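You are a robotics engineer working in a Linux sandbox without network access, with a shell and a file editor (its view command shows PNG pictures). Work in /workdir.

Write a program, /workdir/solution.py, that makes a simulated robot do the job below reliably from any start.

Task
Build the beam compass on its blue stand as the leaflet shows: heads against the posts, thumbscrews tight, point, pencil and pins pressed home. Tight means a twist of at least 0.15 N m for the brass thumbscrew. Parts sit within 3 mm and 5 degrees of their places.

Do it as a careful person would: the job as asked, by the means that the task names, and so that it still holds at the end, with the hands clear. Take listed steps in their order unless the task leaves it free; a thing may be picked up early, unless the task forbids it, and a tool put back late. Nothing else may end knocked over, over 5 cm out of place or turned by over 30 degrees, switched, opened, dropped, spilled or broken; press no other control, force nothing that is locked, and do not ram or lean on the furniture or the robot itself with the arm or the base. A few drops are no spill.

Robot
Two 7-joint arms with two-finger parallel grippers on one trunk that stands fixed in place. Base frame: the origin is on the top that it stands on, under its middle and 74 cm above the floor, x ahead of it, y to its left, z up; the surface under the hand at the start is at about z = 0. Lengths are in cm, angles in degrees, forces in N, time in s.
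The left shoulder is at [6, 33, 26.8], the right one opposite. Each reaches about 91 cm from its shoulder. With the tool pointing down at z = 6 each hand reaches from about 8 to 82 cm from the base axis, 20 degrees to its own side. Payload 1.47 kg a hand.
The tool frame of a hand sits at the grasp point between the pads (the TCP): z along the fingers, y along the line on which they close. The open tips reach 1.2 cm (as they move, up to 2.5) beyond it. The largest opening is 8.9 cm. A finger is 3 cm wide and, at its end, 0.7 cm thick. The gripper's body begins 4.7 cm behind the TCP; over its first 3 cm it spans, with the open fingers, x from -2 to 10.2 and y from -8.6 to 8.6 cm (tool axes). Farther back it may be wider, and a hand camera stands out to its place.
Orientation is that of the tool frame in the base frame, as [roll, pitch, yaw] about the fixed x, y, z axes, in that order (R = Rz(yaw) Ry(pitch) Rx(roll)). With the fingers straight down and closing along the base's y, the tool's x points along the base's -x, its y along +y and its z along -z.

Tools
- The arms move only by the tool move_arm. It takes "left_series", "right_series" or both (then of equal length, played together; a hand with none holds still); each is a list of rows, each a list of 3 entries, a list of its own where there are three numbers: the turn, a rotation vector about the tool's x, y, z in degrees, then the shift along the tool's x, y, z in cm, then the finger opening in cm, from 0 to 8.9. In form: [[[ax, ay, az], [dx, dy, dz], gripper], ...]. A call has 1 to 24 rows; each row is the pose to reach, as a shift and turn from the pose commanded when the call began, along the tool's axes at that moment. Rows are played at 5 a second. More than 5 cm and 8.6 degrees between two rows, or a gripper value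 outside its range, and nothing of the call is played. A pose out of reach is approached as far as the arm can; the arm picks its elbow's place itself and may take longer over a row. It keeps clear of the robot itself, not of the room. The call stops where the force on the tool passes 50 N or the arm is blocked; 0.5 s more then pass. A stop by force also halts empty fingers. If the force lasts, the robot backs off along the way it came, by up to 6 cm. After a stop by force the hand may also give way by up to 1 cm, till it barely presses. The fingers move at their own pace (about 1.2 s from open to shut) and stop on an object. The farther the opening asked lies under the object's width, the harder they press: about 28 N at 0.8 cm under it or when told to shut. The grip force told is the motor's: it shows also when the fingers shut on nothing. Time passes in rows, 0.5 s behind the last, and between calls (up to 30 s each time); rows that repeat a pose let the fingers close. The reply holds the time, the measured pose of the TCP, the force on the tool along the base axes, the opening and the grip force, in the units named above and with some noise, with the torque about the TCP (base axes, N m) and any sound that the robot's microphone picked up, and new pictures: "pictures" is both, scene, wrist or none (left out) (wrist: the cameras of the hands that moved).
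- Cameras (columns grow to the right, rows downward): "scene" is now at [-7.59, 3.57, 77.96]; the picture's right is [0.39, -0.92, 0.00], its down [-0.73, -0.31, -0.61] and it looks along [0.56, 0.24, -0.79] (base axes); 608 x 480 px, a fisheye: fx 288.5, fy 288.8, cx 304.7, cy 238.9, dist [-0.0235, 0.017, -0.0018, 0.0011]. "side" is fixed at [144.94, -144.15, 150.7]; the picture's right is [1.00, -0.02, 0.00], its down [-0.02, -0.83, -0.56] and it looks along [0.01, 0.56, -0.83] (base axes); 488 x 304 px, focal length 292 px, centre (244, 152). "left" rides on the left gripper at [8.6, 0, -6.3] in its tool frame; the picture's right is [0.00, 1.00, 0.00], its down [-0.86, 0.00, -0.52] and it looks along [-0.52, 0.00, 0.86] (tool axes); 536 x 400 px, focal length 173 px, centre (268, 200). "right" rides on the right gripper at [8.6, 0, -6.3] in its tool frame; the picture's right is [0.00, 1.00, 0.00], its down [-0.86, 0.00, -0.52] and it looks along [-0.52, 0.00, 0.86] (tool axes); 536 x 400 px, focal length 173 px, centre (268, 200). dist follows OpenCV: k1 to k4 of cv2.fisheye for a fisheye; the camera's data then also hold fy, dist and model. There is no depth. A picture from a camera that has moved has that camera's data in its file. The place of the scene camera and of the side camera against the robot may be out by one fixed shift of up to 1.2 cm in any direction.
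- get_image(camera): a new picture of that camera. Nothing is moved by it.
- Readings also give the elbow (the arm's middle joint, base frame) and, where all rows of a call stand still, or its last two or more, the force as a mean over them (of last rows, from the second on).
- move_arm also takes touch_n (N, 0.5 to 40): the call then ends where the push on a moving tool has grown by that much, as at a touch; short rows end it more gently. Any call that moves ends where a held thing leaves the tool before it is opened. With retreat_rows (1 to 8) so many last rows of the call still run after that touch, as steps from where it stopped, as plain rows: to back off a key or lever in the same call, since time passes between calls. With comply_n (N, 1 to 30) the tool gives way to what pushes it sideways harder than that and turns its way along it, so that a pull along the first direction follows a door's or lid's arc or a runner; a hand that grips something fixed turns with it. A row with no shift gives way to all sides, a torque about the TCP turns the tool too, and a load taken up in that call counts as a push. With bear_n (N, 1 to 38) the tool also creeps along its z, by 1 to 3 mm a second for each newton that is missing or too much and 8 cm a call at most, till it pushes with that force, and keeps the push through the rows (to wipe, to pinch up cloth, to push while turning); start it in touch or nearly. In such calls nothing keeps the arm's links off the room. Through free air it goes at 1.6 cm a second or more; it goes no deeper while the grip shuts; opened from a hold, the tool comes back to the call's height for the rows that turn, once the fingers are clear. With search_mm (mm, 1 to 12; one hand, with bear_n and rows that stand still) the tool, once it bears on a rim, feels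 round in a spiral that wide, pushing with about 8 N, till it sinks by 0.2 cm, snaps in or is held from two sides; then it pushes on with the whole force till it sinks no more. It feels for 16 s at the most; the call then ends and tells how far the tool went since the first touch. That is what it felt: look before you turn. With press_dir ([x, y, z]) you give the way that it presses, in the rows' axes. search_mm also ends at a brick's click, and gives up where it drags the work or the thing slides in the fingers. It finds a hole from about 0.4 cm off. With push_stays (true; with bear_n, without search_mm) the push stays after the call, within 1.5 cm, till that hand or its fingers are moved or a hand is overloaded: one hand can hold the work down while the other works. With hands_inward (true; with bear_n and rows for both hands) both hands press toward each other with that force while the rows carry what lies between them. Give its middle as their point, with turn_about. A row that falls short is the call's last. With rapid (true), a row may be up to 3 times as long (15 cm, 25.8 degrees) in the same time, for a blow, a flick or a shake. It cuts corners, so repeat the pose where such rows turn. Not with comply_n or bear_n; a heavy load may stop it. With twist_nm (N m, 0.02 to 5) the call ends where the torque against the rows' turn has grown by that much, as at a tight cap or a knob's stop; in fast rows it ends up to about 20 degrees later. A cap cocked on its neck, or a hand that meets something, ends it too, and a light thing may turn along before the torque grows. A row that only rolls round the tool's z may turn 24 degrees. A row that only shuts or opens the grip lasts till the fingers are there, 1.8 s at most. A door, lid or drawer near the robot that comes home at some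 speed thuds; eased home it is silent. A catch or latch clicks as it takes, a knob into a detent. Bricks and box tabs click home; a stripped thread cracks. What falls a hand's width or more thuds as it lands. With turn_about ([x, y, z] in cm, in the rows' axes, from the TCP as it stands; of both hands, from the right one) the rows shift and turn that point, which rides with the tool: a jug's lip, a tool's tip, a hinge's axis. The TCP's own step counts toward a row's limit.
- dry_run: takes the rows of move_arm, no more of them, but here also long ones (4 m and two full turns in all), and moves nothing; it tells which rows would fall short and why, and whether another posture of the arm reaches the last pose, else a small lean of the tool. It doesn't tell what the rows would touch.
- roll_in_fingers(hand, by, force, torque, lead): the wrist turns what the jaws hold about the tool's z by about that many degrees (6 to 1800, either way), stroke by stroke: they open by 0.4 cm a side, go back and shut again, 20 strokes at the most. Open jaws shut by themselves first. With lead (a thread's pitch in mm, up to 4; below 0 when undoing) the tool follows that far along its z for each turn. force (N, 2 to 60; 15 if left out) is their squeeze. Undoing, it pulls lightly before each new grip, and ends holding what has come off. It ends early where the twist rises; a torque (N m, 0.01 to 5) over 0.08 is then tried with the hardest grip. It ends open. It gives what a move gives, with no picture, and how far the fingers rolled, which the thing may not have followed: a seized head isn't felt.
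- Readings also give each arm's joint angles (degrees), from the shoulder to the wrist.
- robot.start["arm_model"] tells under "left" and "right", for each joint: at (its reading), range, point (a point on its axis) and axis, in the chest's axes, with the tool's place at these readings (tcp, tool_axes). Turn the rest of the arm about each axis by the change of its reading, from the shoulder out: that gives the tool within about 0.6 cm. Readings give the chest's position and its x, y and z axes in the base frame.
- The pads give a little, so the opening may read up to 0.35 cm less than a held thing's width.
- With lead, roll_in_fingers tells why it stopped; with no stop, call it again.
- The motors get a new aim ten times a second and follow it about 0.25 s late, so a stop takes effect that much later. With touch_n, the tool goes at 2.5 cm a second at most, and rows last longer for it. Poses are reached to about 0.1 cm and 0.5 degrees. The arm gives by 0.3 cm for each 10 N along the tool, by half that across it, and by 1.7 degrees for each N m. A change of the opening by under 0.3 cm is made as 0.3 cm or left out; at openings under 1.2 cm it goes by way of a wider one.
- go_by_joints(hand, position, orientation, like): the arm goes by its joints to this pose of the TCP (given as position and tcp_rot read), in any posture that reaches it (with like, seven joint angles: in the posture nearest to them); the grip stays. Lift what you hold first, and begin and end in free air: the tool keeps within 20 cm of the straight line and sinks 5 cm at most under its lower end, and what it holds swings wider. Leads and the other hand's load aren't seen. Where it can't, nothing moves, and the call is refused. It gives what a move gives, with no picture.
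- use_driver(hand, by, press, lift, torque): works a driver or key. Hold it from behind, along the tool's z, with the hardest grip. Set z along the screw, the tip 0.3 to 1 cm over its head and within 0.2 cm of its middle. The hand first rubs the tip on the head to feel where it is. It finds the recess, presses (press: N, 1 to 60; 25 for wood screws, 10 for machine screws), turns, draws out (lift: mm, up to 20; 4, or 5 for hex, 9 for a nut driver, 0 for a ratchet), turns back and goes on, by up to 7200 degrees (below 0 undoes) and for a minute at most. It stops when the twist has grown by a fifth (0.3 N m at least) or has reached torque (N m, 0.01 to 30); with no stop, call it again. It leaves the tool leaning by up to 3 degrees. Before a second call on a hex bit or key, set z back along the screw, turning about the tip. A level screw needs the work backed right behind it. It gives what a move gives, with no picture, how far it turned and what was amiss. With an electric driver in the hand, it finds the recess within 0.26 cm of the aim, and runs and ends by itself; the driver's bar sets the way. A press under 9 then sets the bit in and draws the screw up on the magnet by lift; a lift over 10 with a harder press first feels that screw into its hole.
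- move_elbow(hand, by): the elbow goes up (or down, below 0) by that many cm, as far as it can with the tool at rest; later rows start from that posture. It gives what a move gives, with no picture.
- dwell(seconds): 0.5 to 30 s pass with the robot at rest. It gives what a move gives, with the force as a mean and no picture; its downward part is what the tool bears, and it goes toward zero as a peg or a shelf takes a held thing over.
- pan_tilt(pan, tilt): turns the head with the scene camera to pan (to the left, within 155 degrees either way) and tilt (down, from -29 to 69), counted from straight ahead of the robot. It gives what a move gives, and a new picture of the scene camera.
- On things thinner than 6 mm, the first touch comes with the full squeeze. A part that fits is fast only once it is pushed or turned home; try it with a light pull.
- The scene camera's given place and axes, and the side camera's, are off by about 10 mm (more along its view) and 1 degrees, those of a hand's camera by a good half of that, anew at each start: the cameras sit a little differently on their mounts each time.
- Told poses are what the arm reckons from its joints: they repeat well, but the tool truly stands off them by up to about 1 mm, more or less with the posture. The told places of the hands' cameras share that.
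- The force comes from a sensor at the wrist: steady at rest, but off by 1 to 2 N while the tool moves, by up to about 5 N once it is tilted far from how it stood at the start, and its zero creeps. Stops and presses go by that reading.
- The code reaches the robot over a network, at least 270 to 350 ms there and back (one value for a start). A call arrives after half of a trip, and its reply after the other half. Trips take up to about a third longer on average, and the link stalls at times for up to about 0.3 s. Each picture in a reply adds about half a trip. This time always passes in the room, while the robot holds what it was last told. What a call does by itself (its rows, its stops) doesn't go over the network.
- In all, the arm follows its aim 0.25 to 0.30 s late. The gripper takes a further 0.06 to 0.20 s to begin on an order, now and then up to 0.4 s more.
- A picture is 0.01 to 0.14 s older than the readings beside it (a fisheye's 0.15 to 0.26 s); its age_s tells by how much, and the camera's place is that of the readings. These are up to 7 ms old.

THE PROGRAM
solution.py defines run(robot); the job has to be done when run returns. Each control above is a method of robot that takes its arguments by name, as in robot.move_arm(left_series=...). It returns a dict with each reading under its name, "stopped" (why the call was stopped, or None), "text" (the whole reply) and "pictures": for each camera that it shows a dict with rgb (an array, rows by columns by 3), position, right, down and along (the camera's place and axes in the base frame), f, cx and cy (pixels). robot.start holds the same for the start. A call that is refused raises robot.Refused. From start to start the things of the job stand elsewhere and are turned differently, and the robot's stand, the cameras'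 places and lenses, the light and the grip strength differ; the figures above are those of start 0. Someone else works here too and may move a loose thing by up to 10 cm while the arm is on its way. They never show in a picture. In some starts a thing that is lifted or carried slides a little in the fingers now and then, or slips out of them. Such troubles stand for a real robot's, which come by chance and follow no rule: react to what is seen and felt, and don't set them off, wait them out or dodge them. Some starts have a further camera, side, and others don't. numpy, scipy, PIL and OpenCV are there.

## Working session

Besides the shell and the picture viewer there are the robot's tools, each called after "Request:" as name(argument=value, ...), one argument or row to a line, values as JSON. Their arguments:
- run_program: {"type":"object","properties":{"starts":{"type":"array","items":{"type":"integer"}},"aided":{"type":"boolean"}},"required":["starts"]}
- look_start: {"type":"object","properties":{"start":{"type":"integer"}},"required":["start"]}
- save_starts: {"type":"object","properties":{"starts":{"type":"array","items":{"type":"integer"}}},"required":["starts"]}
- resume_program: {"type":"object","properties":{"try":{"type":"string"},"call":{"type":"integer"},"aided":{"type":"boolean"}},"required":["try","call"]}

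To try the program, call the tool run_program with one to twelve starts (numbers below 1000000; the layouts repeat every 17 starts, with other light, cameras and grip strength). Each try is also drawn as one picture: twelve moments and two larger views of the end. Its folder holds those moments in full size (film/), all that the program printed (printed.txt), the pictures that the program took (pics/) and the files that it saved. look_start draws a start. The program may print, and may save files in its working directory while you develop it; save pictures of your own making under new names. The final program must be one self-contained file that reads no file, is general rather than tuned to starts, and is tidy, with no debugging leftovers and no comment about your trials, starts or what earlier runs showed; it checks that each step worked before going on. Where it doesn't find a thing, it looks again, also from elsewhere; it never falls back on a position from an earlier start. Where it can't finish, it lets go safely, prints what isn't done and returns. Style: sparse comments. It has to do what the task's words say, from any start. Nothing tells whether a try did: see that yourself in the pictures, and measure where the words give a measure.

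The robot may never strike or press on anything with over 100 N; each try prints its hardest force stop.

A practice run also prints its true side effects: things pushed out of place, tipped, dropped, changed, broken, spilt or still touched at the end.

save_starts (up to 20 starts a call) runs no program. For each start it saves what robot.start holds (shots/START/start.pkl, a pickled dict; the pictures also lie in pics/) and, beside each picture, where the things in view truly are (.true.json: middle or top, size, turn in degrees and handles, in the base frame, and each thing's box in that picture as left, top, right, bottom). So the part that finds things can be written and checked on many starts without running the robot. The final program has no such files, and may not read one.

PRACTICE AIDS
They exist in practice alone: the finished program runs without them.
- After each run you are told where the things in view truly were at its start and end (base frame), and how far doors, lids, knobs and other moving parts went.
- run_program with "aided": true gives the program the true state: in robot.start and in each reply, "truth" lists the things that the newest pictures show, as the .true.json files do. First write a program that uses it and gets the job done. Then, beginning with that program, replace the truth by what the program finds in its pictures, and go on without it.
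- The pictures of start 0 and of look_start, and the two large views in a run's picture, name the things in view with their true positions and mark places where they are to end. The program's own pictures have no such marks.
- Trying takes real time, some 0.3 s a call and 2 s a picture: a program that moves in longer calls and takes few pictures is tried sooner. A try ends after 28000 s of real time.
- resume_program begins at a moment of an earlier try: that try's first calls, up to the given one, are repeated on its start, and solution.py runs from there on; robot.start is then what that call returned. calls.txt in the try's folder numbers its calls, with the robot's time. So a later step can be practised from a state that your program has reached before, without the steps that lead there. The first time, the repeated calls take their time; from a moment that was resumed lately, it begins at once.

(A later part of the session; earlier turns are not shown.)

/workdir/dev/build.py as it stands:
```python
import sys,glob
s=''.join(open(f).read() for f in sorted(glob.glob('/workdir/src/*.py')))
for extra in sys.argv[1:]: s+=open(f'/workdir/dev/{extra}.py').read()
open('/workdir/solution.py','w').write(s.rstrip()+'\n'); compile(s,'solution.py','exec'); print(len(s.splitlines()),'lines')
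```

```bash
cd /workdir && cat src/e_hand.py
```

```text
# ---------------------------------------------------------------- looking and handling

SPARE = 1.2
LEANS = [(0, 0)] + [lean for degrees in (30, -30, 55, -55) for lean in ((degrees, 0), (0, degrees))]
CAMERA = shift(8.6, 0, -6.3) @ turn(Y * -31.1) @ turn(Z * 90)


def view(point, distance, yaw, tilt=0.):
    """The hand's pose from which its camera has the point ahead of the fingers."""
    return shift(*point) @ down(yaw, tilt) @ shift(.375 * distance - 8.6, 0, 6.3 - .927 * distance)


class Hand(Arm):
    """An arm that looks for parts and handles them."""

    def __init__(self, robot, side, world):
        super().__init__(robot, side, world)
        self.camera, self.board = CAMERA, np.array([.15, -.27, 5.])
        self.part = self.origin = self.span = None

    @property
    def carried(self):
        return self.pose @ inverse(self.part.grip)

    def shot(self):
        picture = self.robot.get_image(camera=self.side)['pictures'][self.side]
        return Shot(self, picture, self.world.things() + ([(self.part.shape, self.carried)] if self.part else []))

    def look(self, views):
        """Pictures from those of the views that are free and differ from each other."""
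        taken = []
        for at in views:
            eye = (at @ CAMERA)[:3, 3]
            if (all(norm(eye - other) > 5 for other in taken)
                    and clearance(carry(at, hand_balls(self.opening)), self.obstacles()) > 1.5 and self.effort(at) < 60):
                self.reach(at)
                taken.append(eye)
                yield self.shot()

    def glance(self, at):
        """Two pictures from either side of a pose, where the arm gets there with ease."""
        shots = []
        for goal in (at @ shift(y=-3), at @ shift(y=3)):
            self.go(goal if self.follow(self.joints[None], (self.pose, goal), self.obstacles())[0] < 200 else at)
            shots.append(self.shot())
        return shots

    def close_ups(self, part, pose):
        point = place(pose, part.shape.centre)
        if part.shape is BEAM:
            across = wrap(2 * azimuth(pose[:3, 0])) / 2
            views = [view(place(pose, (0, y, .9)), distance, across, tilt)
                     for distance in (19, 25) for y, tilt in ((5, 20), (-5, -10), (-5, 30), (5, -5), (0, 8))]
        else:
            views = [view(point + Z * (point[2] > 4), distance, yaw * self.sign)
                     for distance in (16, 21, 26) for yaw in (-20, 70, -110, 25, -65, 115, 160)]
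        shots = []
        for shot in self.look(views):
            shots.append(shot)
            if sum(shot.share(part.shape, pose) > .5 for shot in shots) == 2 or len(shots) == 4:
                break
        return shots

    def leads(self, part):
        """Poses at which the part may be: where it was last, then what wider and wider looks show."""
        if part.pose is not None:
            yield part.pose
        places = [(3, 22, 30, 0), (3, 34, 26, 90), (-5, 16, 22, 90), (12, 14, 22, 0), (-6, 34, 22, 0), (14, 36, 22, 90),
                  (3, 48, 24, 0), (8, 0, 24, 0), (-6, 0, 24, -90), (3, -20, 30, 0)]
        for x, y, distance, yaw in places:
            point = place(self.world.board, (x, y * self.sign, 0))
            shots = list(itertools.islice(self.look(view(point, distance, (yaw + spin) * self.sign, 10) for spin in (0, 45, -45)), 1))
            if shots:
                yield from [pose for score, pose in self.world.sightings(part, shots, LEVELS)[:2] if score > .8 * part.least]

    def find(self, part):
        """Follows the leads till one shows the part clearly; else takes the best, if it shows fairly well."""
        best = (.75 * part.least, None)
        for pose in self.leads(part):
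            for _ in range(3):
                shots = self.close_ups(part, pose)
                score, seen = (shots and self.world.sightings(part, shots, known=[pose]) or [(0, None)])[0]
                if score < best[0]:
                    break
                pose, step = seen, norm(place(seen, part.spot) - place(pose, part.spot))
                if step < 3:
                    best = score, pose
                    break
            if best[0] > part.least:
                break
        if best[1] is None:
            raise Trouble('it is not to be seen')
        part.pose = self.world.grounded(part, best[1])

    def legs(self, poses, offsets, blocks, width):
        """For tool poses (n, m, 4, 4): the way in from the offsets and out again, and how cramped it is."""
        ways = np.stack([shift(*offset) @ poses for offset in offsets] + [poses @ shift(z=-back) for back in (0, 2.5, 5)], 2)
        tilts = np.degrees(np.arccos(-poses[:, 0, 2, 2].clip(-1, 1)))
        costs = np.full(poses.shape[:2], 1000.)
        fair = (tilts < 96) & (np.abs(poses[:, 0, 2, 1]) < .35)
        balls = carry(ways[fair], np.vstack([hand_balls(width), hand_balls(width + SPARE)]))
        room, beside = (clearance(balls + (0, 0, lift, 0), blocks).min(-1) for lift in (0, .5))
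        costs[fair] = 1000 * ((room < .05) | (beside < .35)) + tilts[fair, None] / 8 + 25 * np.maximum(0, .7 - beside)
        return ways, costs

    def easiest(self, ways, costs):
        costs = costs + np.array([norm(step_to(self.pose, way[0])[0]) for way in ways]) / 30
        best = (1000, None)
        for rank, index in enumerate(np.argsort(costs)):
            if costs[index] + 8 < best[0] and (rank < 4 or best[0] > costs[index] + 60):
                best = min(best, (costs[index] + self.effort(*ways[index]), index), key=lambda option: option[0])
        return best

    def plan(self, part, pose, goals, offsets, prices=None):
        """The least cost of taking the part from this pose to a goal, and the pose, width, grip and goal that give it.

        Goals with prices are for laying it down.
        """
        mounting = prices is None
        blocks = self.world.blocks([part])
        helper = [block(self.world.stand, (-8, -3 * self.sign, 9), (8, -20 * self.sign, 40))] * (mounting and part.shape is not BEAM)
        starts = np.array([pose @ turn(Z * spin) for spin in range(0, 360, 30 if part.round else 360)])
        options = []
        for width, grips, costs in part.grips(mounting):
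            costs = costs + self.chance.uniform(0, 12 * part.tries)
            picks, first = self.legs(starts[:, None] @ grips, [7 * Z], blocks, width)
            if first.min() < 1000:
                puts, second = self.legs(np.array(goals)[:, None] @ grips, offsets, blocks + helper, width)
                second += 0 if mounting else np.array(prices)[:, None]
                total = costs + first.min(0) + second.min(0)
                k = total.argmin()
                options.append((total[k], costs[k], width, grips[k], (picks[:, k], first[:, k]), (puts[:, k], second[:, k])))
        best = (1000, None)
        for bound, cost, width, grip, pick, put in sorted(options, key=lambda option: option[0]):
            if bound + 25 < best[0]:
                (first, start), (second, goal) = self.easiest(*pick), self.easiest(*put)
                if cost + first + second < best[0]:
                    best = cost + first + second, (starts[start], width, grip, goals[goal])
        return best

    def free_spot(self, part):
        long = part.shape is BEAM
        spots = np.array([(x, y * self.sign, .9) for x in range(-4, 19, 2) for y in range(0, 4 if long else 38, 2)])
        points = place(self.world.board, spots[:, None] + np.linspace(-15 * long, 15 * long, 21)[:, None] * Y + 1.5 * Z)
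        room = clearance(np.dstack([points, np.zeros(points.shape[:2])]), self.world.blocks([part], floors=False))
        return place(self.world.board, spots[np.argmax(np.minimum(room, 7) - norm(spots - (8, 24 * self.sign, 0)) / 20)])

    def fetch(self, part, goals, offsets):
        """Picks the part up in a grip that suits one of the goals, and tells which. A part that lies badly is laid better first."""
        for _ in range(5):
            self.find(part)
            if part.shape is not BEAM and part.pose[2, 2] > .95 and part.place[2] > 6.5:
                part.mounted = True
                raise Trouble('it is on the beam already')
            if plan := self.plan(part, part.pose, goals, offsets)[1]:
                self.pick(part, *plan[:3])
                return plan[3]
            if not (self.roll(part) if part.shape is BEAM and part.pose[2, 2] < .7 else self.rearrange(part, goals, offsets)):
                self.shove(part)
        raise Trouble('no grip suits it')

    def rearrange(self, part, goals, offsets):
        """Lays the part on a free spot, as handily as it can be laid; tells whether there was a way to."""
        spot = self.free_spot(part)
        tipping = [(part.ups[0], .9), (lying(-15), 1.6), (lying(-28), 1.8)]
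        for up, floor in tipping if part.round else [(up, .9) for up in part.ups]:
            rests = [part.resting(up, yaw, spot, floor) for yaw in range(0, 360, 180 if part.shape is BEAM else 45)]
            prices = [self.plan(part, rest, goals, offsets)[0] if up is part.ups[0]
                      else 20 * (1 - rest[1, 2] * self.sign) + self.chance.uniform(0, 10) for rest in rests]
            if plan := self.plan(part, part.pose, rests, [6 * Z], prices)[1]:
                self.pick(part, *plan[:3])
                self.lay(plan[3])
                return True
            if angle(up, part.pose[2, :3]) < 30:
                break
        return False

    def roll(self, beam):
        """Turns the beam a quarter about its length by passing it to the other hand; tells whether it could be taken."""
        other = self.other
        if not (plan := self.plan(beam, beam.pose, [shift(z=10) @ beam.pose], [Z], [0])[1]):
            return False
        self.pick(beam, *plan[:3])
        level = max((beam.resting(np.round(self.origin[2, :3]), yaw, (48, 0), 20) for yaw in (90, -90)),
                    key=lambda pose: -pose[1, 2] * self.sign)
        middle, half, width = place(level, beam.spot), -45 * self.sign * X, 3 - self.span
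        tilted, ahead = about(middle, half) @ level, np.sign((level @ beam.grip)[0, 0])
        take = shift(*middle - 11 * ahead * X) @ turn(-half) @ down(90 + 90 * ahead) @ shift(z=self.span / 2 - .3 - tip(width))
        other.reach(take @ shift(z=-9), take)
        other.grip(width + 2 * SPARE)
        self.reach(tilted @ beam.grip, tilted @ beam.grip @ shift(z=-5))
        self.check_grip(self.shot())
        other.settle(self.carried @ inverse(tilted) @ take, 1.)
        other.grip(0)
        if abs(other.width - width) > .35:
            other.grip(width + 2 * SPARE)
            raise Trouble('the other hand did not close on it')
        self.release()
        rest = shift(*self.free_spot(beam) + self.span / 2 * Z) @ turn(90 * ahead * self.sign * Z) @ turn(half) @ shift(*-middle) @ tilted
        other.hold(beam, width, inverse(beam.pose) @ other.pose, rest)
        self.park()
        other.lay(rest)
        other.park()
        return True

    def strokes(self, part, way, height):
        """Paths on which the shut fingers, upright or leaning, push the part that way, and their costs."""
        shut, own, blocks = hand_balls(0), part.shape.blocks(part.pose), self.world.blocks([part])
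        for spin, (tilt, roll) in itertools.product(range(0, 360, 45), LEANS):
            pose = down(azimuth(way) + spin, tilt, roll)
            balls = carry(pose, shut)
            x, y, z, radius = balls[balls[:, 2] < balls[:, 2].min() + .1].mean(0)
            pose = shift(part.place[0] - x, part.place[1] - y, height - z + radius) @ pose
            backs = np.array([shift(*-back * way) @ pose for back in np.arange(1, 19, .5)])
            start = backs[np.argmax(clearance(carry(backs, shut), own) > .4)]
            path = [shift(*cm * way) @ start for cm in range(5)]
            path = np.array([start @ shift(z=-7), start @ shift(z=-3)] + path + [path[-1] @ shift(z=-7)])
            if clearance(carry(path, shut), blocks).min() > .15:
                yield norm((start - pose)[:3, 3]) / 4 + abs(tilt + roll) / 40 + self.chance.uniform(0, .5), path

    def shove(self, part):
        """Pushes the part a little way toward free room, or topples it if it stands on its head."""
        world, options = self.world, []
        points, balls = place(part.pose, part.shape.points), carry(part.pose, part.shape.balls())
        low = max(points[:, 2].min(), world.floor(part.place))
        height = points[:, 2].max() - 1.2 if part.round and part.pose[2, 2] < -.9 else low + .3
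        walls = world.blocks([part], floors=False)
        for yaw in range(0, 360, 15):
            way = place(turn(Z * yaw), X)
            moved, ahead = balls + np.arange(5)[:, None, None] * np.append(way, 0), part.place + 7 * way
            room = clearance(moved, walls)
            if room.min() > min(0, room[0]) - .2 and world.floor(ahead) >= min(.9, world.floor(part.place)) and ahead[0] < 61:
                gain = min(4, clearance(np.vstack([moved[-1], moved[-1] + (0, 0, 4, 0)]), walls))
                options += [(cost - gain, path, way) for cost, path in self.strokes(part, way, height)]
        for _, path, way in sorted(options, key=lambda option: option[0])[:60]:
            if self.effort(*path) < 100:
                self.reach(*path)
                self.grip(0)
                if not self.move(path[2], cm=.4, touch_n=4):
                    self.move(path[-2], cm=.3, touch_n=4)
                    self.go(shift(*-.5 * way) @ self.aim)
                    part.pose = shift(*(self.pose - path[2])[:2, 3]) @ part.pose
                return self.go(self.aim @ shift(z=-7))
        raise Trouble('it lies where the fingers do not get at it')

    def confirm(self, part, shots):
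        doubt, axes = ((.5, .05, .1, .5, .1, 1), part.pose) if part.shape is BEAM else ((.5, .5, .02, 1, 1, 5), np.eye(4))
        seen = fit(part.shape, part.pose, shots, doubt, axes=axes)
        if match(part.shape, seen, shots[:1]) < part.faint or norm(place(seen, part.spot) - part.place) > .6:
            raise Trouble('it no longer lies where it was seen')
        part.pose = seen
        return seen

    def hold(self, part, width, grip, origin):
        self.part, self.span, self.origin, part.grip = part, width, origin, grip
        self.load = carry(inverse(grip), part.shape.balls())

    def grasp(self, part, width, grip):
        """Closes in on the part from a little way back along the fingers, checking its place on the way."""
        self.grip(width + SPARE)
        shots = [self.shot()]
        at = self.confirm(part, shots) @ grip
        stopped = self.move(at @ shift(z=-1), cm=.5, hold=0, touch_n=5) or self.move(at, cm=.2, touch_n=5)
        short = step_to(self.pose, at)[1][2]
        if stopped and short > .3:
            raise Trouble('the fingers met something on the way to it')
        at = self.confirm(part, shots + [self.shot()]) @ grip
        self.settle(at @ shift(z=-max(short, 0) - .05) if stopped else at)
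        self.grip(0)
        if abs(self.width - width) > .35:
            self.grip(width + SPARE)
            raise Trouble('the fingers did not close on it')
        self.hold(part, width, grip @ shift(*step_to(at, self.pose)[1] * (1, 0, 1)), part.pose)

    def pick(self, part, pose, width, grip):
        part.pose, at = pose, pose @ grip
        self.reach(at @ shift(z=-6), at, shift(z=7) @ at)
        self.grasp(part, width, grip)
        self.go(shift(z=7) @ self.aim)

    def check_grip(self, shot):
        """Measures how the part sits in the fingers."""
        part, held = self.part, self.carried
        ray = place(inverse(self.pose), place(held, part.shape.centre)) - CAMERA[:3, 3]
        axes = self.pose @ turn(Y * math.degrees(math.atan2(ray[0], ray[2])))
        seen = fit(part.shape, held, [shot], (.05 if part.shape is BEAM else .3, .3, .04, 1, 1, 1), axes=axes)
        moved = norm(place(seen, part.shape.corners) - place(held, part.shape.corners)).max()
        if self.width < self.span - .35 or match(part.shape, seen, [shot]) < part.faint or moved > .4:
            raise Trouble('it has slid in the fingers')
        part.grip = inverse(seen) @ self.pose

    def forget(self, pose):
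        self.part.pose, self.part.grip = pose, None
        self.part, self.load = None, np.zeros((0, 4))

    def release(self):
        self.forget(self.carried)
        self.grip(self.span + SPARE)
        self.go(self.aim @ shift(z=-5), 2.)

    def lay(self, goal):
        at = goal @ self.part.grip
        self.reach(shift(z=6) @ at, at, at @ shift(z=-5))
        self.move(shift(z=-.5) @ at, cm=.2, hold=0, touch_n=3)
        self.release()

    def recover(self):
        """Comes clear of the work with empty fingers."""
        if self.part and self.part.mounted:
            self.release()
        if self.pose[2, 3] < 18 or self.other.part:
            self.move(shift(z=5) @ self.aim if self.part else self.aim @ shift(z=-5), 1.)
        if part := self.part:
            if self.width < self.span - .4:
                return self.forget(part.resting(part.ups[0], 0, place(self.carried, part.spot), .9))
            stood = part.holder and self.origin[2, 2] > .9
            self.lay(shift(*self.free_spot(part) - self.origin[:3, 3]) @ self.origin if stood else self.origin)
```

```bash
cd /workdir && cat src/f_job.py; cat dev/hook.py dev/sab.py
```

```text
# ---------------------------------------------------------------- the job

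BEAM_SEAT, HEAD_SEAT, POST = 6.7, 5.9, 10.45
TAPS = sorted((.15 * (i + j / 2) * X + .13 * j * Y for i in range(-2, 3) for j in range(-2, 3) if abs(i + j) < 3), key=norm)
NUDGES = [.15 * (x * X + z * Z) for x, z in ((0, 0), (0, 1), (0, -1), (1, 0), (-1, 0))]
ROCKING = (2, 2, -2, -2, 2, 2, -2, -2, 0, 0)
TWIST = .22


class Job:
    def __init__(self, robot):
        self.robot, self.world = robot, World()
        left, right = (Hand(robot, side, self.world) for side in ('left', 'right'))
        left.other, right.other = right, left
        self.hands = {'left': left, 'right': right}
        self.beam, self.tight = self.world.parts[0], set()

    def survey(self, hand):
        """Wide pictures of this hand's side, in which the stand is found."""
        world, sign = self.world, hand.sign
        shots = []
        for y, distance, yaw in ((20, 33, 0), (32, 30, 90), (5, 33, 0), (15, 28, 45), (-10, 33, 0)):
            shots += hand.look([view((42, y * sign, 1), distance, yaw * sign, 15)])
            if len(shots) < 2:
                continue
            guesses = [shift(*point[:2]) @ turn(Z * (yaw + spin)) @ shift(-.5)
                       for shot in shots for _, point, yaw in shot.streaks(STAND, 'blue', 30, 9, 2.63, 1) for spin in (90, -90)]
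            stands = [fit(STAND, guess, shots, (2, 2, .5, .3, .3, 3), (12, 10, 8, 6, 4, 3, 2)) for guess in guesses]
            if world.stand is not None:
                stands.append(fit(STAND, world.stand, shots, (.5, .5, .3, .3, .3, 1.5)))
            if stands and match(STAND, stand := likeliest(STAND, stands, shots)[0], shots) > .3:
                world.move_stand(upright(stand))
                return shots
        raise Trouble('the stand is not to be seen')

    def scan(self, hand, shots):
        for part in self.world.parts:
            if part.side == hand.side and not part.mounted:
                score, pose = (self.world.sightings(part, shots) or [(0, None)])[0]
                if score > part.least:
                    part.pose = pose

    def get_bearings(self, hand, _):
        """Learns from the stand how the camera sits on the hand, and finds the things on this side."""
        world, sign = self.world, hand.sign
        hand.park()
        wide = self.survey(hand)
        if world.board is None:
            world.board = world.stand
            guesses = [world.board @ shift(-12.6, y, .9) @ turn(Y * -30) for y in range(-12, 13, 3)]
            world.leaflet = likeliest(LEAFLET, [fit(LEAFLET, guess, wide, (1, 3, .1, .1, 1, 2), (12, 8, 5, 3, 2)) for guess in guesses], wide)[0]
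        views = ((4, 24, 0, 10), (6, 22, 90, -5), (3, 22, -90, 0), (9, 20, -120, 55), (5, 22, -45, -15))
        shots = wide + list(hand.look(view(place(world.stand, (.5, y * sign, 3)), distance, yaw * sign, tilt)
                                      for y, distance, yaw, tilt in views))
        stand = world.stand
        for reaches in ((12, 10, 8, 6, 4), (3, 2, 1.5, 1, 1, 1)):
            stand = fit(STAND, upright(stand), shots, (2, 2, .1, .05, .05, 2), reaches, camera=(1,) * 6)
        if len(shots) < 5 or match(STAND, stand, shots) < .33:
            hand.camera = CAMERA
            raise Trouble('the pictures of the stand do not agree')
        world.stand = upright(stand)
        world.board = upright(fit(BOARD, stand, wide, (.5, .5, .01, .01, .01, .3)))
        self.scan(hand, wide)

    def locate(self, shots, part=None):
        """Measures the stand and a part on it afresh, but for their known heights; tells how well the part matches."""
        stand = likeliest(STAND, [fit(STAND, self.world.stand @ shift(y=y), shots, (.5, .5, .3, .3, .3, 1.5), (6, 4, 3, 2, 1.5, 1, 1))
                                  for y in (0, -.4, .4)], shots)[0]
        if match(STAND, stand, shots) < .2:
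            raise Trouble('the stand is not where it was')
        self.world.move_stand(upright(stand))
        if part:
            doubt, seat = ((.1, .3, .15, .7, .3, .3), BEAM_SEAT) if part is self.beam else ((.15, .3, .15, 1, 1, 1), HEAD_SEAT)
            seen = fit(part.shape, shift(z=stand[2, 3]) @ part.pose, shots, doubt, axes=stand)
            part.pose = shift(z=seat - seen[2, 3]) @ seen
            return match(part.shape, seen, shots)

    def on_stand(self, pose):
        return inverse(self.world.stand) @ pose

    def fingertips(self, y, z, yaw):
        return self.world.stand @ shift(0, y, z + tip(0)) @ down(yaw)

    @contextlib.contextmanager
    def holding(self, hand):
        """The hand presses the beam into its post."""
        at = self.fingertips(6.7 * hand.sign, BEAM_SEAT + 1.8, 90 * hand.sign)
        hand.reach(shift(z=6) @ at, at)
        hand.grip(0)
        try:
            if abs(hand.touch(at)) > .4:
                raise Trouble('the beam is not felt in its post')
            hand.bear(15, [hand.aim] * 10, push_stays=True, comply_n=1)
            yield
        finally:
            hand.move(shift(z=7) @ hand.aim, 2.)
            hand.park()

    def seat_beam(self, hand, beam):
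        seats = [shift(z=BEAM_SEAT) @ turn(Z * spin) for spin in (0, 180)]
        seat = self.on_stand(hand.fetch(beam, [self.world.stand @ seat for seat in seats], [5 * Z]))

        def at(offset):
            return self.world.stand @ shift(*offset) @ seat @ beam.grip

        def lower(offset):
            hand.go(shift(z=BEAM_SEAT + 2 - hand.carried[2, 3]) @ hand.aim, 1.)
            hand.settle(at(offset + 2 * Z))
            hand.move(at(offset - .6 * Z), cm=.15, hold=0, touch_n=4, comply_n=1.5)
            hand.bear(6, [hand.aim] * 8, comply_n=1)
            return hand.carried[2, 3] - BEAM_SEAT

        hand.reach(at(5 * Z), at(0 * Z))
        shots = hand.glance(at(5 * Z))
        self.locate(shots)
        hand.check_grip(shots[-1])
        hand.go(at(3 * Z))
        offset, misses, heights = np.zeros(3), [0, 0], {}
        while (height := lower(offset)) > .2:
            heights[tuple(offset)] = height
            axis = int(height < .9)
            misses[axis] += 1
            if misses[axis] > 4:
                if lower(np.array(min(heights, key=heights.get))) > .9:
                    raise Trouble('it does not go down into the posts')
                break
            offset[axis] = (-1) ** misses[axis] * .2 * math.ceil(misses[axis] / 2)
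        hand.release()
        beam.pose = self.world.stand @ seats[0]
        shots = hand.glance(hand.aim @ shift(z=-2))
        if self.locate(shots, beam) < beam.faint or norm(self.on_stand(beam.pose)[:2, 3]) > .3:
            raise Trouble('it does not sit in the posts')
        top = self.fingertips(0, BEAM_SEAT + 1.8, azimuth(hand.pose[:3, 0]) - azimuth(self.world.stand[:3, 0]))
        hand.grip(0)
        height = hand.touch(top)
        hand.go(shift(z=6) @ top)
        if not -.4 < height < .2:
            raise Trouble('its notch is not over the key')
        beam.mounted = True

    def gap(self, head, pose=None):
        return self.on_stand(head.pose if pose is None else pose)[1, 3] * head.sign - POST

    def on_beam(self, head, gap):
        return self.beam.pose @ shift(0, (POST + gap) * head.sign - self.on_stand(self.beam.pose)[1, 3], HEAD_SEAT - BEAM_SEAT)

    def feed(self, hand, head, goal):
        """Slides the held head inward till the gap to its post is that small, rocking it where it catches; tells if it got there."""
        inward, stuck = self.world.stand[:3, 1] * -head.sign, 0
        for axis in (X, Z, Y) * 5:
            before = self.gap(head, hand.carried)
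            hand.move(shift(*(before - goal + .7) * inward) @ hand.aim, cm=.15, touch_n=4, comply_n=1.5)
            if self.gap(head, hand.carried) > goal and hand.width > 5:
                bore = place(hand.carried, (0, 0, 1.7))
                hand.bear(4, [about(bore, axis * spin) @ hand.aim for spin in ROCKING], inward)
            if hand.width < 5:
                head.mounted = True
                raise Trouble('it has slipped out of the fingers')
            gap = self.gap(head, hand.carried)
            stuck = stuck + 1 if gap > before - .15 else 0
            if gap < goal or stuck > 2:
                return gap < goal
        return False

    def thread(self, hand, head):
        outward = self.world.stand[:3, 1] * head.sign

        def at(gap):
            return self.on_beam(head, gap) @ head.grip

        hand.fetch(head, [self.on_beam(head, 0)], [8.2 * outward + 5 * Z, 8.2 * outward])
        hand.reach(shift(z=5) @ at(8.2), at(8.2), at(0))
        with self.holding(hand.other):
            shots = hand.glance(shift(z=4) @ at(8.2))
            hand.check_grip(shots[-1])
            hand.go(at(8.2))
            shots.append(hand.shot())
            self.locate(shots, self.beam)
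            hand.check_grip(shots[-1])
            for nudge in NUDGES:
                hand.settle(shift(*nudge) @ at(7.8))
                if self.feed(hand, head, 5.8):
                    break
                hand.move(shift(*(7.8 - self.gap(head, hand.carried)) * outward) @ hand.aim, cm=.3)
            else:
                raise Trouble('it does not go on to the beam')
            head.mounted = True
            self.feed(hand, head, .2)
            hand.release()

    def slide_head(self, hand, head):
        """Puts the head on the beam if it is not yet, and takes it anew till it is seen to touch its post."""
        if not head.mounted:
            self.thread(hand, head)
        grip = shift(1.25, .6 * head.sign, 2 + tip(5.3)) @ down(90 * head.sign)
        for _ in range(4):
            at = self.on_beam(head, self.gap(head)) @ grip
            above = shift(z=8.3) @ at @ shift(2.7)
            hand.reach(above, at, self.on_beam(head, 0) @ grip)
            shots = hand.glance(above)
            head.pose = likeliest(head.shape, [head.pose] + [self.on_beam(head, gap) for gap in np.arange(0, 7, .25)], shots)[0]
            if self.locate(shots, head) < head.faint:
                head.mounted = False
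                raise Trouble(f'{head.name} is not on the beam')
            if self.gap(head) < .15 + .03 * head.tries:
                return
            with self.holding(hand.other):
                hand.go(shift(z=6) @ head.pose @ grip)
                hand.grasp(head, 5.3, grip)
                self.feed(hand, head, .05)
                hand.release()
        raise Trouble(f'{head.name} does not reach its post')

    def insert(self, hand, rod):
        goals = [rod.hole @ shift(z=-rod.entry) @ turn(Z * spin) for spin in range(0, 360, 30)]
        spin = inverse(rod.hole) @ hand.fetch(rod, goals, [(rod.entry + 5) * Z]) @ shift(z=rod.entry)

        def at(offset):
            return rod.hole @ shift(*offset) @ spin @ rod.grip

        def depth():
            return -(inverse(rod.hole) @ hand.carried)[2, 3]

        hand.reach(at(5 * Z), at(-rod.entry * Z), at(-rod.entry * Z) @ shift(z=-5))
        with self.holding(hand.other):
            shots = hand.glance(at(4.5 * Z) @ shift(z=-3 * (1 + hand.pose[2, 2])))
            hand.check_grip(shots[-1])
            hand.go(at(4.5 * Z))
            hand.go(at(1.5 * Z))
            shots.append(hand.shot())
            self.locate(shots, rod.base)
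            hand.check_grip(shots[-1])
            hand.snapped = False
            for offset in TAPS:
                hand.settle(at(offset + .6 * Z))
                unloaded = hand.force[2]
                stopped = hand.move(at(offset - .8 * Z), cm=.1, hold=0, touch_n=2.5)
                if (first := depth()) < -.3:
                    raise Trouble('it has slid in the fingers')
                if stopped:
                    hand.bear(max(1, rod.push + unloaded), [hand.aim] * 8)
                if rod.shape is PIN and depth() > min(first + .12, .27):
                    hand.bear(20 + unloaded, [about(hand.carried[:3, 3], 2 * spin * Z) @ hand.aim for spin in ROCKING])
                if depth() > min(first + .26, .35):
                    break
                hand.go(shift(z=.6) @ hand.aim)
            else:
                raise Trouble('it does not find its hole')
            if rod.entry > 1:
                hand.move(at(offset - rod.entry * Z), cm=.3, touch_n=6)
            rod.mounted = True
            hand.release()

    def inspect(self, hand, rod, yaw, spins=()):
        """Looks at the rod in its hole; tells the hand's pose with the fingertips on it once it is home."""
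        length = rod.shape.corners[:, 2].max()

        def top():
            x, y, _ = place(rod.pose, length * Z)
            return shift(x, y, rod.hole[2, 3] - rod.home + length + tip(0)) @ down(azimuth(self.world.stand[:3, 0]) + yaw)

        rise = max(0, (rod.pose - rod.hole)[2, 3] + rod.home - 1)
        hand.reach(shift(z=6 + rise) @ top(), top(), *(top() @ turn(Z * spin) for spin in spins))
        shots = hand.glance(shift(z=6 + rise) @ top())
        self.locate(shots, rod.base)
        depths = -(inverse(rod.hole) @ rod.pose)[2, 3], rod.entry, rod.home
        rod.pose = likeliest(rod.shape, [fit(rod.shape, rod.hole @ shift(z=-depth), shots, (.1, .1, .3, 2, 2, .1))
                                         for depth in depths], shots)[0]
        rod.shows = match(rod.shape, rod.pose, shots) > .2
        if not rod.shows:
            rod.pose = rod.hole @ shift(z=-min(depths))
        return top()

    def feel(self, hand, rod, top):
        """How far the rod stands above its home, by the fingertips."""
        rise = max(0, (rod.pose - rod.hole)[2, 3] + rod.home)
        hand.grip(0)
        hand.go(shift(z=3 + rise) @ top)
        height = hand.touch(top, 1 + rise)
        hand.go(shift(z=height + .3) @ top)
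        rod.mounted, rod.pose = height > -.4, rod.hole @ shift(z=height - rod.home)
        if not rod.mounted:
            raise Trouble('it is not in its hole')
        return height

    def wind(self, hand, top, way, strokes):
        """Turns a thumbscrew about a fixed axis, so that its head keeps its place; tells whether it came tight."""
        start, end = (top @ turn(Z * spin * way) @ shift(z=1.05 + spin * way / 1500) for spin in (-75, 75))
        hand.grip(3.8)
        hand.go(shift(z=3) @ start)
        for _ in range(strokes):
            hand.settle(start)
            hand.grip(0)
            if hand.width < 2:
                raise Trouble('the fingers miss it')
            stopped = hand.move(end, hold=0, **({'twist_nm': TWIST} if way > 0 else {}))
            hand.grip(3.8)
            if stopped:
                break
        hand.go(shift(z=5) @ hand.aim, 2.)
        return 'twist' in str(stopped) or 'torque' in str(stopped)

    def tighten(self, hand, screw):
        head = screw.base
        if not screw.mounted:
            self.insert(hand, screw)
        top = self.inspect(hand, screw, 0, (75, -75))
        if screw.tries or not screw.shows:
            self.feel(hand, screw, top)
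            hand.go(shift(z=5) @ top)
        if self.gap(head) > .2:
            if screw in self.tight:
                self.wind(hand, top, -1, 2)
                self.tight.remove(screw)
            self.slide_head(hand, head)
            screw.pose = screw.hole @ shift(z=-screw.entry)
            top = self.inspect(hand, screw, 0, (75, -75))
        if self.wind(hand, shift(*-self.gap(head) * head.sign * self.world.stand[:3, 1]) @ top, 1, 16):
            self.tight.add(screw)
        top = self.inspect(hand, screw, 0)
        height = self.feel(hand, screw, top)
        hand.go(shift(z=6) @ top)
        if screw not in self.tight or height > .22:
            raise Trouble('it has not come tight')
        if self.gap(head) > .22 + .03 * screw.tries:
            raise Trouble(f'{head.name} has crept from its post')

    def press(self, hand, rod):
        if not rod.mounted:
            self.insert(hand, rod)
        top = self.inspect(hand, rod, 90 * hand.sign)
        with self.holding(hand.other):
            height = self.feel(hand, rod, top)
            for newtons in (14, 22, 30, 36, 40):
                hand.settle(shift(z=height + .3) @ top)
                hand.move(shift(z=-2.1) @ top, cm=(height + 2.5) / 24, hold=0, touch_n=newtons, comply_n=1)
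                height = max(0, (hand.pose - top)[2, 3])
                hand.go(shift(z=.5) @ hand.aim)
                if hand.snapped and height < .2:
                    break
            rod.pose = rod.hole @ shift(z=height - rod.home)
            height = self.feel(hand, rod, top)
            hand.go(shift(z=6) @ top)
        if height > .2 or not (hand.snapped or rod.shows and rod.tries):
            raise Trouble('it is not home')

    def attempt(self, step, hand, part):
        for tries in range(7):
            try:
                if tries:
                    hand.other.recover()
                    hand.recover()
                hand.other.park()
                if tries and part:
                    part.tries = tries
                    self.scan(hand, self.survey(hand))
                step(hand, part)
                return True
            except (Trouble, self.robot.Refused) as trouble:
                print(f'{part.name if part else "getting bearings"}: {trouble}')
        return False

    def withdraw(self):
        for hand in self.hands.values():
            for move in (hand.recover, hand.park):
                with contextlib.suppress(Trouble, self.robot.Refused):
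                    move()


def run(robot):
    job = Job(robot)
    parts = job.world.parts
    steps = [job.seat_beam] + [job.slide_head] * 2 + [job.tighten] * 2 + [job.press] * 4
    done = 0
    if all(job.attempt(job.get_bearings, hand, None) for hand in job.hands.values()):
        while done < len(parts) and job.attempt(steps[done], job.hands[parts[done].side], parts[done]):
            done += 1
    job.withdraw()
    print('Not mounted: ' + ', '.join(part.name for part in parts[done:]) if parts[done:] else 'The compass is built.')


# ======== dev instrumentation
import pickle as _pickle, time as _time, sys as _sys, traceback as _tb
np.set_printoptions(suppress=True, precision=2, linewidth=220)
_LOG=[]; _T0=_time.time(); _W={}
import builtins as _b
def _p(*a):
    with open('trace.txt','a') as f: _b.print(*a,file=f)
def print(*a):
    _b.print(*a); _p('!!',*a)
def _v6(T):
    w,d=step_to(np.eye(4),T); return np.r_[d,w]
def _state(w):
    return dict(stand=w.stand,board=w.board,leaflet=w.leaflet,parts=[(p.pose,p.grip,p.mounted) for p in w.parts])
def _who():
    return '>'.join(f.name for f in _tb.extract_stack()[:-1] if f.name not in ('run','attempt','<module>','inner','<genexpr>') and not f.name.startswith('_') and 'solution' in f.filename)
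_shot=Hand.shot
def _shot2(self):
    r={}
    class R:
        def get_image(_,camera): r.update(real.get_image(camera=camera)); return r
    real=self.robot; self.robot=R()
    try: s=_shot(self)
    finally: self.robot=real
    s.n=len(_LOG); s.truth=r.get('truth'); r['time']=self.reply['time']
    pic=dict(r['pictures'][self.side]); pic['rgb']=cv2.imencode('.png',pic['rgb'])[1].tobytes()
    e=dict(tag=_who(),side=self.side,pose=self.pose.copy(),width=self.width,pic=pic,truth=r.get('truth'),camera=self.camera.copy(),world=_state(self.world),time=r['time'],joints=self.joints)
    _LOG.append(1)
    with open('shots.pkl','ab') as f: _pickle.dump(e,f)
    _p('   shot',s.n,self.side[0],'t=%.0f'%r['time'],e['tag']); _W['last']=s
    return s
Hand.shot=_shot2
_NAMES={id(BEAM):'beam',id(RED_HEAD):'red',id(DARK_HEAD):'dark',id(SCREW):'thumbscrew',id(PIN):'stop pin',id(POINT):'steel',id(PENCIL):'pencil',id(STAND):'compass stand'}
def _err(shape,pose,shots):
    c=place(pose,shape.centre if shape is not STAND else (.5,0,4.6)); ts=[t for s in shots for t in (s.truth or []) if _NAMES.get(id(shape),'?') in t['name']]
    if not ts: return ''
    t=min(ts[::-1],key=lambda t:norm(c-t['centre'])); return 'err %s tilt %s'%(c-t['centre'],t['tilt'])
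def _say(tag,shape,pose,shots):
    _p('     ',tag,_NAMES.get(id(shape)),_v6(pose),'m=%.2f'%match(shape,pose,shots),[s.n for s in shots],_err(shape,pose,shots))
_fit=fit
def fit(shape,pose,shots,doubt,*a,**k):
    r=_fit(shape,pose,shots,doubt,*a,**k); who=_sys._getframe(1).f_code.co_name
    if who in ('confirm','check_grip','locate','get_bearings','inspect') and shape not in (LEAFLET,):
        _say(who+' d=%s'%(place(r,shape.centre)-place(pose,shape.centre)),shape,r,shots)
        if k.get('camera'): _p('      camera',_v6(inverse(CAMERA)@shots[0].arm.camera))
    return r
_sight=World.sightings
def _sight2(self,part,shots,*a,**k):
    f=_sight(self,part,shots,*a,**k)
    if f: _say('sight '+' '.join('%.2f'%v for v,_ in f[:4]),part.shape,f[0][1],shots)
    else: _p('      sight nothing',part.name)
    return f
World.sightings=_sight2
_plan=Hand.plan
def _plan2(self,part,*a):
    t=_time.time(); c,r=_plan(self,part,*a)
    if _sys._getframe(1).f_code.co_name!='<listcomp>' and (a[0] is part.pose):
        _p('   plan',_sys._getframe(1).f_code.co_name,part.name,'%.1fs cost %.0f'%(_time.time()-t,c),None if r is None else ('pick',_v6(r[0]@r[2])[:3],np.array(euler(r[0]@r[2])),'put z',(r[3]@r[2])[:3,2],'x',(r[3]@r[2])[:3,0],'grip',r[2][:3,3]))
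    return c,r
Hand.plan=_plan2
_play=Arm.play
def _note(self,kind,q0,want):
    with open('moves.pkl','ab') as f: _pickle.dump((self.side,kind,_who(),self.reply['time'],q0,want,self.joints),f)
    r=clearance(self.chain.body(self.joints),self.world.blocks())
    if r<1.5 and self.world.leaflet is not None: _p('      CLOSE %.1f'%r,self.side[0],self.joints,_who()[-50:])
def _play2(self,poses,**o):
    q0=self.joints
    st=_play(self,poses,**o); _note(self,'play',q0,poses)
    if o or st:
        _p('     ',self.side[0],_sys._getframe(2).f_code.co_name,{k:v for k,v in o.items() if k!='press_dir'},'off',self.pose[:3,3]-poses[-1][:3,3],'at',self.pose[:3,3],'F',self.force,'w',self.width,*(('M',self.reply[self.side+'_moment'],'spin %.0f'%step_to(self.pose,poses[-1])[0][2]) if 'twist_nm' in o else ()),(st or '')[:0 if st and 'as much as' in st and 'twist_nm' not in o else 130],'TOUCH' if st and 'as much as' in st else '',self.reply.get('heard') or '')
    return st
Arm.play=_play2
_swing=Arm.swing
def _swing2(self,posture,pose=None,splits=5):
    q0=self.joints
    try: return _swing(self,posture,pose,splits)
    finally: _note(self,'swing',q0,posture)
Arm.swing=_swing2
_shove=Hand.shove
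def _shove2(self,part): _p('   SHOVE',part.name); return _shove(self,part)
Hand.shove=_shove2
_read=Arm.read
def _read2(self,reply):
    r=_read(self,reply)
    if 'fingers rolled' in reply: _p('      roll',reply['fingers rolled'],reply['strokes'],reply['stopped'],self.pose[:3,3],np.array(euler(self.pose)))
    if reply.get('heard'): _p('      HEARD',reply['heard'])
    return r
Arm.read=_read2
_init=Job.__init__
def _init2(self,robot):
    class R:
        def __getattr__(_,k): return getattr(robot,k)
        def go_by_joints(_,**k):
            try: return robot.go_by_joints(**k)
            except robot.Refused as e: _p('      REFUSED',k['hand'],self.hands[k['hand']].joints,np.array(k['like']),str(e)[:150]); raise
    _init(self,R())
Job.__init__=_init2
_touch=Arm.touch
def _touch2(self,*a,**k):
    r=_touch(self,*a,**k); _p('      felt %.2f'%r,_sys._getframe(1).f_code.co_name); return r
Arm.touch=_touch2
_locate=Job.locate
def _locate2(self,shots,part=None):
    r=_locate(self,shots,part); T={t['name']:t['centre'] for s in shots for t in (s.truth or [])}
    if part and part is not self.beam:
        t=[v for k,v in T.items() if _NAMES[id(part.shape)] in k]
        _p('      gap %.2f'%self.gap(part),'true %.2f'%(abs(t[0][1]-T['compass stand'][1])-POST) if t and 'compass stand' in T else '')
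    return r
Job.locate=_locate2
_attempt=Job.attempt
def _attempt2(self,step,hand,part):
    _p('== step',step.__name__,part.name if part else hand.side,'t=%.0f'%hand.reply['time'],'cpu %.0f real %.0f'%(_time.process_time(),_time.time()-_T0))
    return _attempt(self,step,hand,part)
Job.attempt=_attempt2

# ======== dev saboteur: lets parts fall, to practise recovery
_S={}
def _let_fall(h,why):
    _p('   SABOTAGE',h.part.name,why,place(h.carried,h.part.spot))
    h.grip(h.span+1.5); h.grip(0); raise Trouble('sabotage')
_pick=Hand.pick
def _pick2(self,part,*a):
    _pick(self,part,*a)
    if _S['plan'].get(part.name)=='carry':
        del _S['plan'][part.name]; r=_S['rnd']
        goal=shift(r.uniform(-2,2),-self.sign*r.uniform(0,4),r.uniform(1,4))@self.aim@turn((0,r.uniform(-35,35),r.uniform(-20,20)))
        if clearance(self.balls(goal),self.obstacles())>1: self.go(goal)
        _let_fall(self,'carry')
Hand.pick=_pick2
_glance=Hand.glance
def _glance2(self,at):
    if self.part and _S['plan'].get(self.part.name)=='there':
        del _S['plan'][self.part.name]; r=_S['rnd']
        self.go(shift(r.uniform(-1.5,1.5),r.uniform(-1.5,1.5),0)@self.aim); _let_fall(self,'there')
    return _glance(self,at)
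Hand.glance=_glance2
_init3=Job.__init__
def _init4(self,robot):
    _init3(self,robot); r=_S['rnd']=np.random.default_rng(int(abs(robot.start['left_position'][0]*1000+robot.start['pictures']['left']['rgb'].sum())))
    names=[p.name for p in self.world.parts if p.name in globals().get('_ONLY',p.name)]
    _S['plan']={n:r.choice(globals().get('_KINDS',['carry','there'])) for n in r.choice(names,globals().get('_COUNT',2),replace=False)}; print(_S['plan'])
Job.__init__=_init4
```

```bash
cd /workdir && cp -r src /workdir/dev/src_v6 && python3 dev/build.py && grep -n "sabot\|_pickle\|trace.txt" solution.py | head; python3 -m pyflakes solution.py 2>&1 | head
```

```text
1568 lines
python3.13: No module named pyflakes
```

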